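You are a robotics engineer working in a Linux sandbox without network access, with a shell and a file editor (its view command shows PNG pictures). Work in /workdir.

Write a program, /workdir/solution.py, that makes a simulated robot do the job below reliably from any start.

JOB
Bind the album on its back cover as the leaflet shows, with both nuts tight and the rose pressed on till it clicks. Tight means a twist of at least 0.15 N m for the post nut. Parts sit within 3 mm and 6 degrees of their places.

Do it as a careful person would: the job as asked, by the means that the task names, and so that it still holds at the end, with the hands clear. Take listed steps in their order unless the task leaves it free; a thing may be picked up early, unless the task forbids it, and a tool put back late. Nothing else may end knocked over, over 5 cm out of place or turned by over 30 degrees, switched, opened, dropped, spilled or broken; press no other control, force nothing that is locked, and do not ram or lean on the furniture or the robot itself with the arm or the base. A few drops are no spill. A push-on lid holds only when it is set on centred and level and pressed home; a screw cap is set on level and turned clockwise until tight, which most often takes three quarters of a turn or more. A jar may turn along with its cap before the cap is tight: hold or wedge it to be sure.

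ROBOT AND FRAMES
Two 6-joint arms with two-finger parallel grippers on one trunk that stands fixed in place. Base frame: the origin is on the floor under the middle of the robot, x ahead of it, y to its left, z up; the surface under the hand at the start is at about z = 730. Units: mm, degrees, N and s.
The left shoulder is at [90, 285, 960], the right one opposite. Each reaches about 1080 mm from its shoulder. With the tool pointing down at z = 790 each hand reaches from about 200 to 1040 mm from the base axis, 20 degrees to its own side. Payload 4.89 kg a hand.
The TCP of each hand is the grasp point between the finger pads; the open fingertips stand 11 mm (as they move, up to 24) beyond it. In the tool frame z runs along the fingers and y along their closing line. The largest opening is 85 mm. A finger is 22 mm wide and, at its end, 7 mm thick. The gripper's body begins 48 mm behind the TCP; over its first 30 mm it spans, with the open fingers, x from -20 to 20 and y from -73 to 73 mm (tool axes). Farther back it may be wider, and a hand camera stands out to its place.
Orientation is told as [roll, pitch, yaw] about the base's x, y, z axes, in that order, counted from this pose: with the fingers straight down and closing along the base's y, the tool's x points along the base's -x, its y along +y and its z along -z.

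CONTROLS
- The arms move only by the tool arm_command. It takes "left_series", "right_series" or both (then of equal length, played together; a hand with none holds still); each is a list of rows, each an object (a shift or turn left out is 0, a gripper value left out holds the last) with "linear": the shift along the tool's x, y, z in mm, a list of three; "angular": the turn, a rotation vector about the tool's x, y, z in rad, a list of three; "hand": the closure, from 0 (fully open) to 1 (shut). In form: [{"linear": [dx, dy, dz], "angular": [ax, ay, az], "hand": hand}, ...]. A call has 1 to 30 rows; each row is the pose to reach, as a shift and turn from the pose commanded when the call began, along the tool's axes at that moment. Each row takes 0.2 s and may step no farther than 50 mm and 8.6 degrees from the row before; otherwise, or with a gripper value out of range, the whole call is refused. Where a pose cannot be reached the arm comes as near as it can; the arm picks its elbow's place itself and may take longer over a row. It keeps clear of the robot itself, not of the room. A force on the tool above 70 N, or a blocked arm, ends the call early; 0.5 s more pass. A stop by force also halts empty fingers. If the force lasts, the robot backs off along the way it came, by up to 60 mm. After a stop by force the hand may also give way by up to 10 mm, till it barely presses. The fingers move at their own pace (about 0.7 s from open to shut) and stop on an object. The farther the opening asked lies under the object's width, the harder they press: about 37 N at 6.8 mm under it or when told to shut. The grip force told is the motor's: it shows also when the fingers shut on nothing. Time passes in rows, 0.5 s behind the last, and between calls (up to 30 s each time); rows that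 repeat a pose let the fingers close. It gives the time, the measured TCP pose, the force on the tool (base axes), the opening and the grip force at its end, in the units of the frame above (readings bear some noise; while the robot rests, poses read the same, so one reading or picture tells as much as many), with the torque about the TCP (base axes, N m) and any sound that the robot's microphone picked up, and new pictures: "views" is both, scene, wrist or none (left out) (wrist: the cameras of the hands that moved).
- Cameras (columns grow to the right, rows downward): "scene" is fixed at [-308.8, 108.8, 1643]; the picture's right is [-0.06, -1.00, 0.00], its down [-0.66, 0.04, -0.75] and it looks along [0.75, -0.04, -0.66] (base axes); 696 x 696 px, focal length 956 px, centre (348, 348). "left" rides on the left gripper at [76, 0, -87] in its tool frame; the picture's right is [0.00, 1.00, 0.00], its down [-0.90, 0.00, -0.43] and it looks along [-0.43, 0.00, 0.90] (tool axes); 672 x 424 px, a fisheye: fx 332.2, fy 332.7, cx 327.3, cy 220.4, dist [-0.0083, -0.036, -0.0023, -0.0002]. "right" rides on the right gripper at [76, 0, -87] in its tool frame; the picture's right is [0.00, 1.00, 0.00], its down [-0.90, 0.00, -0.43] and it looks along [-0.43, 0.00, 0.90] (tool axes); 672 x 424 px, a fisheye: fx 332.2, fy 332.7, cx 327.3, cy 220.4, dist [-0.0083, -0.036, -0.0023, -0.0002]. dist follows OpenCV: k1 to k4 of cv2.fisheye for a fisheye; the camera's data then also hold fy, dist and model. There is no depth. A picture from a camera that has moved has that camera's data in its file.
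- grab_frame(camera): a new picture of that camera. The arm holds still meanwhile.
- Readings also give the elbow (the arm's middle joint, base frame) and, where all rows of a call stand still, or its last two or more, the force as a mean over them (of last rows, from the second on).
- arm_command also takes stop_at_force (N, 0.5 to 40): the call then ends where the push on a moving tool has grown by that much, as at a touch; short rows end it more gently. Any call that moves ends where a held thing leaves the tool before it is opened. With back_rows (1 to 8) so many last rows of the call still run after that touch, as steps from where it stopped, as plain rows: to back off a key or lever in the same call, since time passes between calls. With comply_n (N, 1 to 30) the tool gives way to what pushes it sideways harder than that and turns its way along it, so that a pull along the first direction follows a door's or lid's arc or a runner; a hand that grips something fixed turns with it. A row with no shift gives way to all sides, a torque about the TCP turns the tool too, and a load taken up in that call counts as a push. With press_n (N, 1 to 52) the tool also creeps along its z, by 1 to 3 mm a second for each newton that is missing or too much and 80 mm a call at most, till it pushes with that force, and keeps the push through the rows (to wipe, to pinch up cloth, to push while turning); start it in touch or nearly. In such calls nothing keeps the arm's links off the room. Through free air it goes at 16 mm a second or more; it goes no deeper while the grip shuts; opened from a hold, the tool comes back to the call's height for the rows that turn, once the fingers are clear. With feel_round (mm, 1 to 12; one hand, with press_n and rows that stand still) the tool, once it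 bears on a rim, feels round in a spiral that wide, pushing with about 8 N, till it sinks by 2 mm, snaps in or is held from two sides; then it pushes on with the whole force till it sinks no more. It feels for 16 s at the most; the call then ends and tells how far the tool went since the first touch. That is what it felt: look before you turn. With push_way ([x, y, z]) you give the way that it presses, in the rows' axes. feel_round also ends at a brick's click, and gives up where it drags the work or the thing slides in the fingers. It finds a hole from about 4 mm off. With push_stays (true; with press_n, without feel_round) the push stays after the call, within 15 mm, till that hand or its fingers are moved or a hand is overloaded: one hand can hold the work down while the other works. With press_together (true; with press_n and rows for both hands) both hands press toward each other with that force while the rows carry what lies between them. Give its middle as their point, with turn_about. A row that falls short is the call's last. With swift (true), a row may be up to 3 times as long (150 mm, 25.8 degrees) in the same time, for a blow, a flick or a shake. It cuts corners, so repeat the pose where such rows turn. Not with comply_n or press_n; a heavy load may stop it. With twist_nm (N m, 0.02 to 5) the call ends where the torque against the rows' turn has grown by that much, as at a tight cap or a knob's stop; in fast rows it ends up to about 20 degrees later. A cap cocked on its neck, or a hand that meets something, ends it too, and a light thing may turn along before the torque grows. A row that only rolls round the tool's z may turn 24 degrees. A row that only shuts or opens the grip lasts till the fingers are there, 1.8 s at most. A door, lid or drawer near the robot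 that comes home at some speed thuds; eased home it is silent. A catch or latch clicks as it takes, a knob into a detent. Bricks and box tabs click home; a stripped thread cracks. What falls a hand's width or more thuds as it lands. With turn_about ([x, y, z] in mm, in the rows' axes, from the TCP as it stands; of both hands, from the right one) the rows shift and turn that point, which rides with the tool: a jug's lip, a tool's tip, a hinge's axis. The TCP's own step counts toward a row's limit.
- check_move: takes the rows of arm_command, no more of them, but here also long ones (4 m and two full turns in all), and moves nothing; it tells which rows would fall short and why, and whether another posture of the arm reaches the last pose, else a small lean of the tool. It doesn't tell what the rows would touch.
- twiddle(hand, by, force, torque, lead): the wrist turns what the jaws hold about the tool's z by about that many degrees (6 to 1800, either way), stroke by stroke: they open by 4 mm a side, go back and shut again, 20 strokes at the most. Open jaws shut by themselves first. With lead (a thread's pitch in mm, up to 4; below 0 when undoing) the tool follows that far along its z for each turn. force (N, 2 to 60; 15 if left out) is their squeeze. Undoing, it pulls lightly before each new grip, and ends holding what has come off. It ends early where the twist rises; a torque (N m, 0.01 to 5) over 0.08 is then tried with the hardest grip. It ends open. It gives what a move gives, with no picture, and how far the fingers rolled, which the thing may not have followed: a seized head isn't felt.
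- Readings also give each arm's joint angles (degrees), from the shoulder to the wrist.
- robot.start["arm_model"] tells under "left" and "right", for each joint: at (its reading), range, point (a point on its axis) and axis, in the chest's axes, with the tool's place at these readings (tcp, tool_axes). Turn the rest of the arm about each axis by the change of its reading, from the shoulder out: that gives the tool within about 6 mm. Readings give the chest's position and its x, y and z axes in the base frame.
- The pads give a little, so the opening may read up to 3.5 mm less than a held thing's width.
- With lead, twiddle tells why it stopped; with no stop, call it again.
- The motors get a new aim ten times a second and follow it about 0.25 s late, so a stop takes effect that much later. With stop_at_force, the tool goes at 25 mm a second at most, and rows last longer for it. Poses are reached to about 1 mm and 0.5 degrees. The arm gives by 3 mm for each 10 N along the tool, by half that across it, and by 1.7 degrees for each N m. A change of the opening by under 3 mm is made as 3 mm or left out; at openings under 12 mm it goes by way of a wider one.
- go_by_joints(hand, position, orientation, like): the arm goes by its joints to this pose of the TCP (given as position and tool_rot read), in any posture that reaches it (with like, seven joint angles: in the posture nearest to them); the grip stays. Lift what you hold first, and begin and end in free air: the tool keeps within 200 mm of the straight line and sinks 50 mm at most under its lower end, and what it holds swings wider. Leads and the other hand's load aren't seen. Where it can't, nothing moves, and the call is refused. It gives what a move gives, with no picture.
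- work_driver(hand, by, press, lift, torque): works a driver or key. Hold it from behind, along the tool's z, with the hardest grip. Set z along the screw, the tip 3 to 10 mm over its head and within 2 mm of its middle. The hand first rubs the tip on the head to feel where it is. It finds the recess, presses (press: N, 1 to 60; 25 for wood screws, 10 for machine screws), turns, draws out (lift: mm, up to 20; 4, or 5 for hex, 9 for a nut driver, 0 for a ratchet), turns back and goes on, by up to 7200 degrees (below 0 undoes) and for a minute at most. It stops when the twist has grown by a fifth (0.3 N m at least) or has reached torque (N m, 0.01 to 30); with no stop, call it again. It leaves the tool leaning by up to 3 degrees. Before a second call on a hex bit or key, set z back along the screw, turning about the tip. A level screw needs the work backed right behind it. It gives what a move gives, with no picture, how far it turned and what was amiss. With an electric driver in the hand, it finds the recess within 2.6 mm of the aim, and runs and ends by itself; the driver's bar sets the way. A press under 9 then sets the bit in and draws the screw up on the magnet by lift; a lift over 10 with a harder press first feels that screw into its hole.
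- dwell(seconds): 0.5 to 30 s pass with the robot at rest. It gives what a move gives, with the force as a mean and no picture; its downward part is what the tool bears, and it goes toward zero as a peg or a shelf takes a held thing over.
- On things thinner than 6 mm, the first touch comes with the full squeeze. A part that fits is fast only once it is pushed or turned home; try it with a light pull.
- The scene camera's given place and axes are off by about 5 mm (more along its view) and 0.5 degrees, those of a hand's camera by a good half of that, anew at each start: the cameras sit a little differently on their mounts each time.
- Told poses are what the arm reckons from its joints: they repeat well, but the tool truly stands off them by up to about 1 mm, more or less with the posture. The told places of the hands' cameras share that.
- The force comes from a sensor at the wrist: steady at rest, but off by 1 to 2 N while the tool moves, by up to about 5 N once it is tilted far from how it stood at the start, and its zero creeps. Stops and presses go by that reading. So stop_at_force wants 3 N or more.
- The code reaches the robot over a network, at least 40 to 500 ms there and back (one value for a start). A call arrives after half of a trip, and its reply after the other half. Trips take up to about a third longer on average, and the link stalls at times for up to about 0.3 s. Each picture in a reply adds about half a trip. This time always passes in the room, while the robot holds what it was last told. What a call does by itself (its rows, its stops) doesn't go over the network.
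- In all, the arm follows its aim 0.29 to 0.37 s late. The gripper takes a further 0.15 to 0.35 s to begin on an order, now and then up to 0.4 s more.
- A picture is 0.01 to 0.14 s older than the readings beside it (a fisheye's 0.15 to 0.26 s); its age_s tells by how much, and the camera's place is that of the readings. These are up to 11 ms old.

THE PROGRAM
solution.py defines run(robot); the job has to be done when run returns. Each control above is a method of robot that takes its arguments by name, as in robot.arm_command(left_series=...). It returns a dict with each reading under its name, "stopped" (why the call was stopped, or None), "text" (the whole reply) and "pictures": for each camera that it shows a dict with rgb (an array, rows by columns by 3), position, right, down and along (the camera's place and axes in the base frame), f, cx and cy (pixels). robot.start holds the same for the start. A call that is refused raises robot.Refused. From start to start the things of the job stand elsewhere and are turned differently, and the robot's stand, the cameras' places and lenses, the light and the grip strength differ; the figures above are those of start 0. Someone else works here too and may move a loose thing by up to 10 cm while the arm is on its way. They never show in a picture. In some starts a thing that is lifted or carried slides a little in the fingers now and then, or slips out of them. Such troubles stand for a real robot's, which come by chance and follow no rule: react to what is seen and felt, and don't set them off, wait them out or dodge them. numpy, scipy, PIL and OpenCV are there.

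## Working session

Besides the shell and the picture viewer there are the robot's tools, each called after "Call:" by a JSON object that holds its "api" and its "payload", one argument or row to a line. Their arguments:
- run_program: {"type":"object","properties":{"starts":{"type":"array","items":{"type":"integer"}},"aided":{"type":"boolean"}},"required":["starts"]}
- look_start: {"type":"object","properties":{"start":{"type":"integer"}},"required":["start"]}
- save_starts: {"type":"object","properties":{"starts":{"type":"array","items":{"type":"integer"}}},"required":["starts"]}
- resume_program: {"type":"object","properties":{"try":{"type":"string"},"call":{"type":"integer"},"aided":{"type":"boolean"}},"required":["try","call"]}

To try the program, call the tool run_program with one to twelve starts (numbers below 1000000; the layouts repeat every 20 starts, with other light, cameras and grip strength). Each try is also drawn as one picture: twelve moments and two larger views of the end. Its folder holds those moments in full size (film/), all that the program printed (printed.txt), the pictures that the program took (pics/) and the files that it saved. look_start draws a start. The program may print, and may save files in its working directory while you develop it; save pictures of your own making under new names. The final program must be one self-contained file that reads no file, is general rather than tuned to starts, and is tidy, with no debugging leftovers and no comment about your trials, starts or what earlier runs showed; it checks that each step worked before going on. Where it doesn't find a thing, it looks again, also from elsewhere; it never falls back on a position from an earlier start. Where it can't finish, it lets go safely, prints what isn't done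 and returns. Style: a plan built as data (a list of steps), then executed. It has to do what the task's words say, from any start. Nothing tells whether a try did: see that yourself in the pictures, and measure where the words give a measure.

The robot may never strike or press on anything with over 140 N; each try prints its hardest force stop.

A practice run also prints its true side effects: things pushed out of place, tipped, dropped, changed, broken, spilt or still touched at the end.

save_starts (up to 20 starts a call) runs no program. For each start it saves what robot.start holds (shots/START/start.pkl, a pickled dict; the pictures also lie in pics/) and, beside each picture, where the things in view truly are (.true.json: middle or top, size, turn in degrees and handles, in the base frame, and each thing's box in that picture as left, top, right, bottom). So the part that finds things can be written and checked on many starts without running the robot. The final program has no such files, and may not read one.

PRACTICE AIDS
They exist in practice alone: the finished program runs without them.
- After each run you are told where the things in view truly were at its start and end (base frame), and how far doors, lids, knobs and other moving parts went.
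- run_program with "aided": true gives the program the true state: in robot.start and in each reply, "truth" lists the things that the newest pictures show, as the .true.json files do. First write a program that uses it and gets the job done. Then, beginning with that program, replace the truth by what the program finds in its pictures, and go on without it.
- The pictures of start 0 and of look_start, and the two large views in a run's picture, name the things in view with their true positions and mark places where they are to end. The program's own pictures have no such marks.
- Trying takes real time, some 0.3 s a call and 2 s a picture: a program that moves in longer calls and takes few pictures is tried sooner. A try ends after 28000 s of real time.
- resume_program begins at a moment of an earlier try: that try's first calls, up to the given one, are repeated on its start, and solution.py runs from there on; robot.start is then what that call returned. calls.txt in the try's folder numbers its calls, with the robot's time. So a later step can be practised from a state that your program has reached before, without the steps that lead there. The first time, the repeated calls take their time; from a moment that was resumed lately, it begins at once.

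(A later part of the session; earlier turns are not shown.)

Call:
{"api": "run_program", "payload": {
  "starts": [180,181,182,183,184,185,186,187,188,189],
  "aided": false
}}

```text
start 180: the program ran to its end; ended at 1394 s after 474 calls; force stops 0; side effects: none; picture: runs/058_start180/film.png
truly, at the start (base frame, mm): green album page middle [593.0, 335.0, 742.0], turned 79.0 degrees; spine spacer middle [665.0, 146.0, 740.0], turned 35.0 degrees; yellow album page middle [912.0, -226.0, 742.0], turned -49.0 degrees; spine spacer middle [878.0, 4.0, 740.0], turned -139.0 degrees; pink album page middle [1039.0, -155.0, 742.0], turned 137.0 degrees; spine spacer middle [594.0, 57.0, 740.0], turned -48.0 degrees; blue album page middle [523.0, 163.0, 742.0], turned -48.0 degrees; spine spacer middle [806.0, -156.0, 740.0], turned -39.0 degrees; front cover middle [662.0, -79.0, 742.0], turned -24.0 degrees; post nut middle [683.0, 247.0, 742.0], turned 51.0 degrees; post nut middle [404.0, 153.0, 742.0], turned -94.0 degrees; cover rose middle [795.0, -265.0, 745.0], turned 76.0 degrees; album project board middle [742.0, -7.0, 735.0], turned -45.0 degrees; back cover middle [764.0, 14.0, 767.0], turned -45.0 degrees
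truly, at the end (base frame, mm): green album page middle [764.0, 14.0, 746.0], turned -45.0 degrees; spine spacer middle [724.0, 54.0, 770.0], turned 135.0 degrees; yellow album page middle [764.0, 13.0, 757.0], turned -45.0 degrees; spine spacer middle [724.0, 54.0, 781.0], turned -45.0 degrees; pink album page middle [765.0, 14.0, 768.0], turned -45.0 degrees; spine spacer middle [724.0, 55.0, 747.0], turned -45.0 degrees; blue album page middle [764.0, 14.0, 780.0], turned -45.0 degrees; spine spacer middle [724.0, 54.0, 758.0], turned -45.0 degrees; front cover middle [764.0, 14.0, 792.0], turned -45.0 degrees; post nut middle [746.0, 76.0, 795.0], turned 4.0 degrees; post nut middle [702.0, 32.0, 795.0], turned -131.0 degrees; cover rose middle [815.0, 0.0, 798.0], turned -45.0 degrees
The album is bound.

start 181: the program ran to its end; ended at 1198 s after 438 calls; force stops 0; side effects: none; picture: runs/058_start181/film.png
truly, at the start (base frame, mm): green album page middle [549.0, 337.0, 742.0], turned 141.0 degrees; spine spacer middle [710.0, 270.0, 739.0], turned 89.0 degrees; yellow album page middle [877.0, -191.0, 742.0], turned -49.0 degrees; spine spacer middle [878.0, 92.0, 740.0], turned -77.0 degrees; pink album page middle [969.0, -99.0, 742.0], turned -43.0 degrees; spine spacer middle [516.0, 76.0, 740.0], turned 138.0 degrees; blue album page middle [488.0, 198.0, 742.0], turned -48.0 degrees; spine spacer middle [750.0, -125.0, 740.0], turned -39.0 degrees; front cover middle [636.0, -42.0, 742.0], turned -44.0 degrees; post nut middle [414.0, 145.0, 742.0], turned -45.0 degrees; post nut middle [453.0, 115.0, 742.0], turned -32.0 degrees; cover rose middle [755.0, -206.0, 745.0], turned 116.0 degrees; album project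 board middle [707.0, 28.0, 735.0], turned -45.0 degrees; back cover middle [728.0, 49.0, 767.0], turned -45.0 degrees
truly, at the end (base frame, mm): green album page middle [729.0, 49.0, 746.0], turned -45.0 degrees; spine spacer middle [690.0, 90.0, 770.0], turned 135.0 degrees; yellow album page middle [730.0, 49.0, 757.0], turned -45.0 degrees; spine spacer middle [689.0, 90.0, 781.0], turned -45.0 degrees; pink album page middle [730.0, 49.0, 768.0], turned -45.0 degrees; spine spacer middle [689.0, 90.0, 747.0], turned 135.0 degrees; blue album page middle [729.0, 49.0, 780.0], turned -45.0 degrees; spine spacer middle [689.0, 90.0, 758.0], turned -45.0 degrees; front cover middle [729.0, 49.0, 792.0], turned -46.0 degrees; post nut middle [711.0, 112.0, 795.0], turned -80.0 degrees; post nut middle [667.0, 68.0, 795.0], turned -85.0 degrees; cover rose middle [779.0, 35.0, 798.0], turned -44.0 degrees
The album is bound.

start 182: the program ran to its end; ended at 1284 s after 476 calls; force stops 0; side effects: none; picture: runs/058_start182/film.png
truly, at the start (base frame, mm): green album page middle [587.0, 174.0, 742.0], turned 165.0 degrees; spine spacer middle [707.0, 117.0, 740.0], turned 141.0 degrees; yellow album page middle [877.0, -332.0, 742.0], turned -49.0 degrees; spine spacer middle [891.0, -134.0, 740.0], turned 174.0 degrees; pink album page middle [969.0, -240.0, 742.0], turned -43.0 degrees; spine spacer middle [425.0, -60.0, 740.0], turned -142.0 degrees; blue album page middle [447.0, 81.0, 742.0], turned -43.0 degrees; spine spacer middle [739.0, -268.0, 740.0], turned -164.0 degrees; front cover middle [636.0, -184.0, 742.0], turned -44.0 degrees; post nut middle [382.0, 18.0, 742.0], turned -63.0 degrees; post nut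 middle [496.0, -48.0, 742.0], turned -152.0 degrees; cover rose middle [771.0, -360.0, 745.0], turned 128.0 degrees; album project board middle [707.0, -113.0, 735.0], turned -45.0 degrees; back cover middle [728.0, -92.0, 767.0], turned -45.0 degrees; album leaflet middle [991.0, 108.0, 863.0], turned -43.0 degrees
truly, at the end (base frame, mm): green album page middle [730.0, -91.0, 746.0], turned -45.0 degrees; spine spacer middle [690.0, -51.0, 747.0], turned 135.0 degrees; yellow album page middle [730.0, -92.0, 757.0], turned -46.0 degrees; spine spacer middle [690.0, -52.0, 758.0], turned 134.0 degrees; pink album page middle [729.0, -92.0, 768.0], turned -46.0 degrees; spine spacer middle [690.0, -51.0, 781.0], turned -46.0 degrees; blue album page middle [730.0, -92.0, 780.0], turned -46.0 degrees; spine spacer middle [689.0, -51.0, 770.0], turned -45.0 degrees; front cover middle [730.0, -92.0, 792.0], turned -46.0 degrees; post nut middle [668.0, -72.0, 795.0], turned -112.0 degrees; post nut middle [712.0, -29.0, 795.0], turned -176.0 degrees; cover rose middle [781.0, -106.0, 798.0], turned -45.0 degrees
The album is bound.

start 183: the program ran to its end; ended at 1233 s after 468 calls; force stops 0; side effects: none; picture: runs/058_start183/film.png
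truly, at the start (base frame, mm): green album page middle [615.0, 184.0, 742.0], turned -42.0 degrees; spine spacer middle [646.0, 262.0, 734.0], turned -135.0 degrees; yellow album page middle [912.0, -297.0, 742.0], turned -49.0 degrees; spine spacer middle [944.0, -51.0, 740.0], turned -68.0 degrees; pink album page middle [1035.0, -201.0, 742.0], turned 63.0 degrees; spine spacer middle [382.0, 44.0, 738.0], turned 40.0 degrees; blue album page middle [523.0, 92.0, 742.0], turned -48.0 degrees; spine spacer middle [806.0, -226.0, 740.0], turned -39.0 degrees; front cover middle [672.0, -148.0, 742.0], turned -44.0 degrees; post nut middle [449.0, 39.0, 742.0], turned -45.0 degrees; post nut middle [506.0, -50.0, 742.0], turned 84.0 degrees; cover rose middle [823.0, -368.0, 745.0], turned -12.0 degrees; album project board middle [742.0, -78.0, 735.0], turned -45.0 degrees; back cover middle [764.0, -57.0, 767.0], turned -45.0 degrees; album leaflet middle [976.0, 204.0, 863.0], turned -55.0 degrees
truly, at the end (base frame, mm): green album page middle [765.0, -57.0, 746.0], turned -45.0 degrees; spine spacer middle [724.0, -16.0, 770.0], turned -45.0 degrees; yellow album page middle [765.0, -56.0, 757.0], turned -45.0 degrees; spine spacer middle [724.0, -16.0, 781.0], turned -45.0 degrees; pink album page middle [765.0, -56.0, 768.0], turned -45.0 degrees; spine spacer middle [724.0, -16.0, 758.0], turned -45.0 degrees; blue album page middle [765.0, -56.0, 780.0], turned -45.0 degrees; spine spacer middle [725.0, -16.0, 747.0], turned -45.0 degrees; front cover middle [764.0, -56.0, 792.0], turned -45.0 degrees; post nut middle [702.0, -38.0, 795.0], turned -116.0 degrees; post nut middle [746.0, 6.0, 795.0], turned 65.0 degrees; cover rose middle [815.0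, -70.0, 798.0], turned -45.0 degrees; door lever middle [609.0, 837.0, 1021.0], turned to -0.0 degrees (shut 0.0, open 40.0)
truly, parts that move: door lever turns from 0 (shut) to 40 (open) degrees: -0 at the start, -0 to -0 on the way, -0 at the end
The album is bound.

start 184: the program ran to its end; ended at 1086 s after 440 calls; force stops 0; side effects: none; picture: runs/058_start184/film.png
truly, at the start (base frame, mm): green album page middle [551.0, -242.0, 742.0], turned 33.0 degrees; spine spacer middle [500.0, -380.0, 740.0], turned -86.0 degrees; yellow album page middle [355.0, -844.0, 742.0], turned 10.0 degrees; spine spacer middle [530.0, -508.0, 740.0], turned 12.0 degrees; pink album page middle [518.0, -835.0, 742.0], turned -88.0 degrees; spine spacer middle [286.0, -354.0, 740.0], turned 172.0 degrees; blue album page middle [385.0, -255.0, 742.0], turned -93.0 degrees; spine spacer middle [319.0, -683.0, 740.0], turned -110.0 degrees; front cover middle [320.0, -530.0, 742.0], turned -89.0 degrees; post nut middle [295.0, -240.0, 742.0], turned -90.0 degrees; post nut middle [295.0, -188.0, 742.0], turned 137.0 degrees; cover rose middle [271.0, -751.0, 745.0], turned 75.0 degrees; album project board middle [420.0, -530.0, 735.0], turned -90.0 degrees; back cover middle [450.0, -530.0, 767.0], turned -90.0 degrees
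truly, at the end (base frame, mm): green album page middle [451.0, -530.0, 746.0], turned -90.0 degrees; spine spacer middle [451.0, -473.0, 747.0], turned -90.0 degrees; yellow album page middle [452.0, -530.0, 757.0], turned -90.0 degrees; spine spacer middle [451.0, -473.0, 770.0], turned 90.0 degrees; pink album page middle [451.0, -530.0, 768.0], turned -90.0 degrees; spine spacer middle [451.0, -473.0, 781.0], turned -90.0 degrees; blue album page middle [451.0, -530.0, 780.0], turned -90.0 degrees; spine spacer middle [451.0, -473.0, 758.0], turned -90.0 degrees; front cover middle [452.0, -530.0, 792.0], turned -90.0 degrees; post nut middle [420.0, -473.0, 795.0], turned -153.0 degrees; post nut middle [482.0, -473.0, 795.0], turned 75.0 degrees; cover rose middle [478.0, -576.0, 798.0], turned -90.0 degrees; back cover middle [450.0, -530.0, 767.0], turned -90.0 degrees; album project board middle [420.0, -530.0, 735.0], turned -90.0 degrees; album leaflet middle [757.0, -560.0, 863.0], turned -83.0 degrees
put on the fourth spacer: stopped in row 5 (right hand): the held thing left the tool; the commanded pose is now the measured one
The album is bound.

start 185: the program ran to its end; ended at 1195 s after 542 calls; force stops 0; side effects: none; picture: runs/058_start185/film.png
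truly, at the start (base frame, mm): green album page middle [544.0, -240.0, 742.0], turned 67.0 degrees; spine spacer middle [474.0, -362.0, 740.0], turned 78.0 degrees; yellow album page middle [385.0, -805.0, 742.0], turned -94.0 degrees; spine spacer middle [486.0, -635.0, 740.0], turned 78.0 degrees; pink album page middle [537.0, -831.0, 742.0], turned 50.0 degrees; spine spacer middle [253.0, -217.0, 738.0], turned -179.0 degrees; blue album page middle [385.0, -255.0, 742.0], turned -93.0 degrees; spine spacer middle [342.0, -645.0, 740.0], turned 104.0 degrees; front cover middle [320.0, -530.0, 742.0], turned -89.0 degrees; post nut middle [295.0, -240.0, 742.0], turned -90.0 degrees; post nut middle [295.0, -300.0, 742.0], turned -90.0 degrees; cover rose middle [497.0, -715.0, 745.0], turned -53.0 degrees; album project board middle [420.0, -530.0, 735.0], turned -90.0 degrees; back cover middle [450.0, -530.0, 767.0], turned -90.0 degrees; album leaflet middle [748.0, -529.0, 863.0], turned -85.0 degrees
truly, at the end (base frame, mm): green album page middle [453.0, -532.0, 746.0], turned -90.0 degrees; spine spacer middle [452.0, -474.0, 770.0], turned 90.0 degrees; yellow album page middle [451.0, -531.0, 757.0], turned -90.0 degrees; spine spacer middle [453.0, -475.0, 747.0], turned 90.0 degrees; pink album page middle [452.0, -531.0, 768.0], turned -90.0 degrees; spine spacer middle [452.0, -474.0, 781.0], turned 90.0 degrees; blue album page middle [452.0, -531.0, 780.0], turned -90.0 degrees; front cover middle [451.0, -531.0, 792.0], turned -91.0 degrees; post nut middle [483.0, -474.0, 795.0], turned -159.0 degrees; post nut middle [421.0, -474.0, 795.0], turned -148.0 degrees; cover rose middle [477.0, -577.0, 798.0], turned -91.0 degrees; back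 cover middle [452.0, -531.0, 767.0], turned -90.0 degrees; album project board middle [422.0, -531.0, 735.0], turned -90.0 degrees; album leaflet middle [748.0, -529.0, 863.0], turned -85.0 degrees
screw on the second nut: stopped in row 5 (right hand): the held thing left the tool; the commanded pose is now the measured one
The album is bound.

start 186: the program ran to its end; ended at 1065 s after 445 calls; force stops 0; side effects: none; picture: runs/058_start186/film.png
truly, at the start (base frame, mm): green album page middle [530.0, -181.0, 742.0], turned -113.0 degrees; spine spacer middle [500.0, -380.0, 740.0], turned -86.0 degrees; yellow album page middle [385.0, -805.0, 742.0], turned -94.0 degrees; spine spacer middle [585.0, -532.0, 740.0], turned -65.0 degrees; pink album page middle [515.0, -805.0, 742.0], turned -88.0 degrees; spine spacer middle [279.0, -346.0, 740.0], turned -176.0 degrees; blue album page middle [385.0, -255.0, 742.0], turned -93.0 degrees; spine spacer middle [360.0, -680.0, 740.0], turned -84.0 degrees; front cover middle [320.0, -530.0, 742.0], turned -89.0 degrees; post nut middle [295.0, -240.0, 742.0], turned -90.0 degrees; post nut middle [285.0, -183.0, 742.0], turned -118.0 degrees; cover rose middle [269.0, -830.0, 745.0], turned 114.0 degrees; folded yellow t-shirt middle [455.0, -1055.0, 761.0], turned -89.0 degrees; folded yellow t-shirt middle [465.0, -1050.0, 740.0], turned -91.0 degrees
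truly, at the end (base frame, mm): green album page middle [451.0, -531.0, 746.0], turned -90.0 degrees; spine spacer middle [451.0, -474.0, 758.0], turned -90.0 degrees; yellow album page middle [451.0, -531.0, 757.0], turned -90.0 degrees; spine spacer middle [451.0, -474.0, 770.0], turned -90.0 degrees; pink album page middle [450.0, -530.0, 769.0], turned -91.0 degrees; spine spacer middle [451.0, -473.0, 781.0], turned -90.0 degrees; blue album page middle [452.0, -530.0, 780.0], turned -89.0 degrees; spine spacer middle [451.0, -474.0, 747.0], turned -90.0 degrees; front cover middle [451.0, -530.0, 792.0], turned -90.0 degrees; post nut middle [420.0, -473.0, 795.0], turned -150.0 degrees; post nut middle [482.0, -473.0, 795.0], turned -176.0 degrees; cover rose middle [477.0, -576.0, 798.0], turned -90.0 degrees; back cover middle [452.0, -530.0, 767.0], turned -90.0 degrees; album project board middle [421.0, -530.0, 735.0], turned -90.0 degrees; album leaflet middle [778.0, -441.0, 863.0], turned -81.0 degrees
put on the front cover: stopped in row 4 (right hand): the held thing left the tool; the commanded pose is now the measured one
The album is bound.

start 187: the program ran to its end; ended at 1113 s after 410 calls; force stops 0; side effects: none; picture: runs/058_start187/film.png
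truly, at the start (base frame, mm): green album page middle [596.0, -217.0, 742.0], turned -174.0 degrees; spine spacer middle [550.0, -330.0, 740.0], turned -86.0 degrees; yellow album page middle [435.0, -755.0, 742.0], turned -94.0 degrees; spine spacer middle [610.0, -482.0, 740.0], turned 75.0 degrees; pink album page middle [605.0, -798.0, 742.0], turned -177.0 degrees; spine spacer middle [410.0, -330.0, 740.0], turned -93.0 degrees; blue album page middle [437.0, -175.0, 742.0], turned -96.0 degrees; spine spacer middle [410.0, -630.0, 740.0], turned -84.0 degrees; front cover middle [371.0, -518.0, 742.0], turned -76.0 degrees; post nut middle [332.0, -206.0, 742.0], turned -163.0 degrees; post nut middle [332.0, -261.0, 742.0], turned -126.0 degrees; cover rose middle [313.0, -664.0, 745.0], turned -71.0 degrees; back cover middle [500.0, -480.0, 767.0], turned -90.0 degrees; album project board middle [470.0, -480.0, 735.0], turned -90.0 degrees; album leaflet middle [820.0, -485.0, 863.0], turned -97.0 degrees
truly, at the end (base frame, mm): green album page middle [501.0, -479.0, 746.0], turned -90.0 degrees; spine spacer middle [502.0, -422.0, 747.0], turned -90.0 degrees; yellow album page middle [502.0, -479.0, 757.0], turned -90.0 degrees; spine spacer middle [502.0, -423.0, 770.0], turned 90.0 degrees; pink album page middle [502.0, -479.0, 768.0], turned -90.0 degrees; spine spacer middle [502.0, -423.0, 758.0], turned -90.0 degrees; blue album page middle [502.0, -479.0, 780.0], turned -90.0 degrees; spine spacer middle [502.0, -422.0, 781.0], turned -90.0 degrees; front cover middle [501.0, -479.0, 792.0], turned -90.0 degrees; post nut middle [532.0, -422.0, 795.0], turned 153.0 degrees; post nut middle [470.0, -423.0, 795.0], turned -154.0 degrees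; cover rose middle [527.0, -525.0, 798.0], turned -90.0 degrees; back cover middle [501.0, -480.0, 767.0], turned -90.0 degrees; album project board middle [471.0, -480.0, 735.0], turned -90.0 degrees; album leaflet middle [820.0, -485.0, 863.0], turned -97.0 degrees
The album is bound.

start 188: the program ran to its end; ended at 1299 s after 583 calls; force stops 0; side effects: none; picture: runs/058_start188/film.png
truly, at the start (base frame, mm): green album page middle [580.0, 219.0, 742.0], turned -42.0 degrees; spine spacer middle [705.0, 179.0, 740.0], turned -13.0 degrees; yellow album page middle [877.0, -262.0, 742.0], turned -49.0 degrees; spine spacer middle [870.0, -70.0, 740.0], turned -1.0 degrees; pink album page middle [969.0, -170.0, 742.0], turned -43.0 degrees; spine spacer middle [609.0, 78.0, 740.0], turned 117.0 degrees; blue album page middle [488.0, 127.0, 742.0], turned -48.0 degrees; spine spacer middle [724.0, -192.0, 740.0], turned -44.0 degrees; front cover middle [636.0, -113.0, 742.0], turned -44.0 degrees; post nut middle [446.0, 23.0, 742.0], turned 130.0 degrees; post nut middle [384.0, 97.0, 742.0], turned 137.0 degrees; cover rose middle [805.0, -339.0, 745.0], turned -152.0 degrees; album project board middle [707.0, -42.0, 735.0], turned -45.0 degrees; back cover middle [728.0, -21.0, 767.0], turned -45.0 degrees
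truly, at the end (base frame, mm): green album page middle [730.0, -20.0, 746.0], turned -45.0 degrees; spine spacer middle [689.0, 20.0, 770.0], turned -45.0 degrees; yellow album page middle [729.0, -21.0, 757.0], turned -46.0 degrees; spine spacer middle [689.0, 20.0, 758.0], turned -45.0 degrees; pink album page middle [729.0, -21.0, 768.0], turned -45.0 degrees; spine spacer middle [689.0, 20.0, 781.0], turned 135.0 degrees; blue album page middle [730.0, -20.0, 780.0], turned -45.0 degrees; spine spacer middle [689.0, 20.0, 747.0], turned -45.0 degrees; front cover middle [730.0, -20.0, 792.0], turned -45.0 degrees; post nut middle [668.0, -2.0, 795.0], turned 116.0 degrees; post nut middle [712.0, 42.0, 795.0], turned 89.0 degrees; cover rose middle [781.0, -34.0, 798.0], turned -46.0 degrees; door lever middle [573.0, 872.0, 1021.0], turned to -0.0 degrees (shut 0.0, open 40.0)
truly, parts that move: door lever turns from 0 (shut) to 40 (open) degrees: -0 at the start, -0 to -0 on the way, -0 at the end
The album is bound.

start 189: the program ran to its end; ended at 1159 s after 460 calls; force stops 0; side effects: none; picture: runs/058_start189/film.png
truly, at the start (base frame, mm): green album page middle [606.0, 292.0, 742.0], turned 148.0 degrees; spine spacer middle [693.0, 156.0, 740.0], turned -41.0 degrees; yellow album page middle [901.0, -262.0, 742.0], turned -48.0 degrees; spine spacer middle [896.0, 80.0, 739.0], turned 27.0 degrees; pink album page middle [995.0, -101.0, 742.0], turned -46.0 degrees; spine spacer middle [535.0, 2.0, 740.0], turned 99.0 degrees; blue album page middle [523.0, 163.0, 742.0], turned -48.0 degrees; spine spacer middle [788.0, -134.0, 740.0], turned -79.0 degrees; front cover middle [672.0, -78.0, 742.0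], turned -44.0 degrees; post nut middle [400.0, 143.0, 742.0], turned -17.0 degrees; post nut middle [472.0, 51.0, 742.0], turned -127.0 degrees; cover rose middle [761.0, -233.0, 745.0], turned 90.0 degrees; album project board middle [742.0, -7.0, 735.0], turned -45.0 degrees; album leaflet middle [956.0, 315.0, 863.0], turned -41.0 degrees; back cover middle [764.0, 14.0, 767.0], turned -45.0 degrees
truly, at the end (base frame, mm): green album page middle [765.0, 15.0, 746.0], turned -45.0 degrees; spine spacer middle [724.0, 54.0, 747.0], turned -45.0 degrees; yellow album page middle [764.0, 14.0, 757.0], turned -45.0 degrees; spine spacer middle [724.0, 55.0, 781.0], turned 135.0 degrees; pink album page middle [764.0, 14.0, 768.0], turned -45.0 degrees; spine spacer middle [724.0, 54.0, 770.0], turned 135.0 degrees; blue album page middle [763.0, 15.0, 780.0], turned -45.0 degrees; spine spacer middle [724.0, 54.0, 758.0], turned -45.0 degrees; front cover middle [764.0, 14.0, 792.0], turned -45.0 degrees; post nut middle [702.0, 33.0, 795.0], turned -61.0 degrees; post nut middle [746.0, 77.0, 795.0], turned -158.0 degrees; cover rose middle [815.0, 0.0, 798.0], turned -44.0 degrees
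The album is bound.
```

View /workdir/runs/057_start171/film.png

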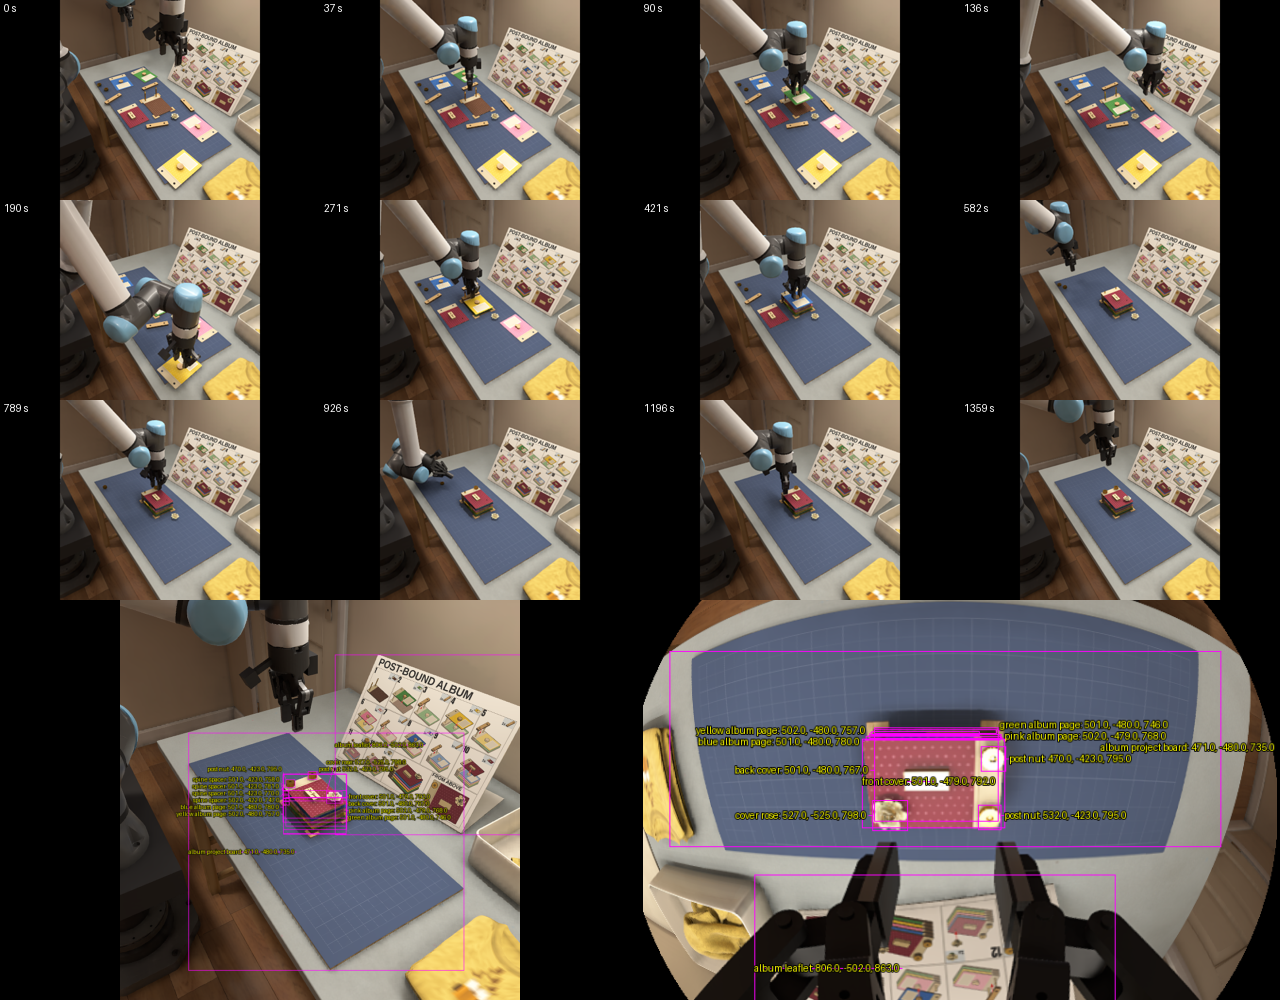

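```bash
cd /workdir && md5sum solution.py runs/058_start185/solution.py runs/057_start170/solution.py && ls runs/058_start185/film | tr '\n' ' '; ls runs/058_start185/pics | tail -6 | tr '\n' ' '; grep -n -E "open\(|pickle|truth|import " solution.py; cat runs/057_*/printed.txt runs/058_*/printed.txt | cut -d: -f1,3 | cut -c1-70 | sort | uniq -c
```

```text
063282aa39cbd261fd0bedcdbf8e5c68  solution.py
063282aa39cbd261fd0bedcdbf8e5c68  runs/058_start185/solution.py
063282aa39cbd261fd0bedcdbf8e5c68  runs/057_start170/solution.py
00_0s.png 01_37s.png 02_77s.png 03_118s.png 04_171s.png 05_244s.png 06_378s.png 07_525s.png 08_711s.png 09_864s.png 10_1023s.png 11_1195s.png 577_right.json 577_right.png 579_right.json 579_right.png 589_right.json 589_right.png 7:from collections import namedtuple
8:from dataclasses import dataclass, replace
9:from itertools import product
11:import cv2
12:import numpy as np
13:from numpy.linalg import inv, norm
14:from scipy import fft, ndimage
15:from scipy.spatial.transform import Rotation
     20 The album is bound.
      1 put on the fourth spacer: the held thing left the tool; the commanded 
      1 put on the front cover: the held thing left the tool; the commanded po
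      1 put on the pink page: the held thing left the tool; the commanded pose
      2 screw on the first nut: the held thing left the tool; the commanded po
      3 screw on the second nut: the held thing left the tool; the commanded p
```

View /workdir/runs/058_start185/film.png

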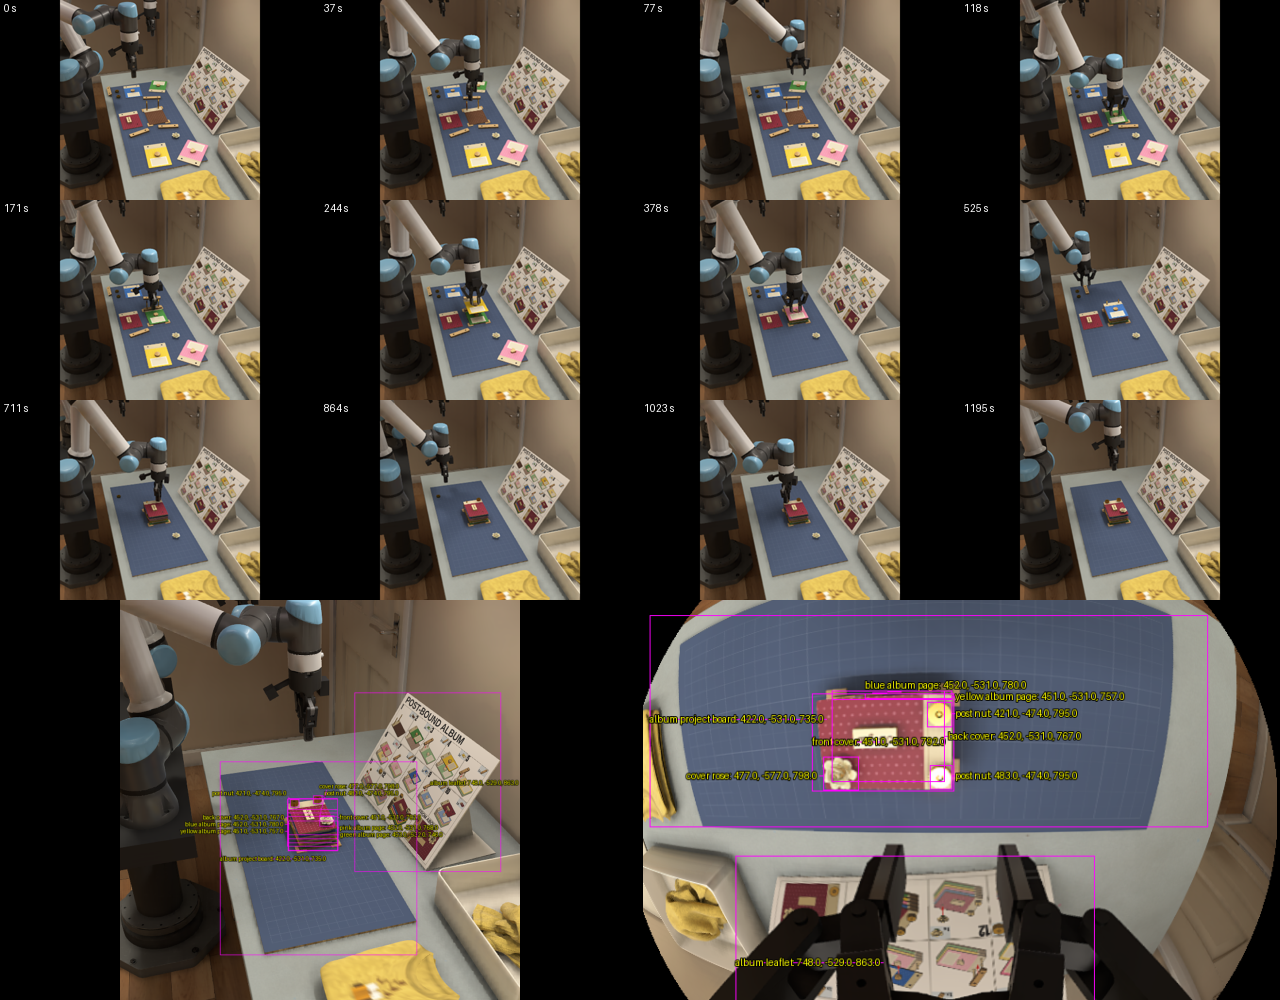

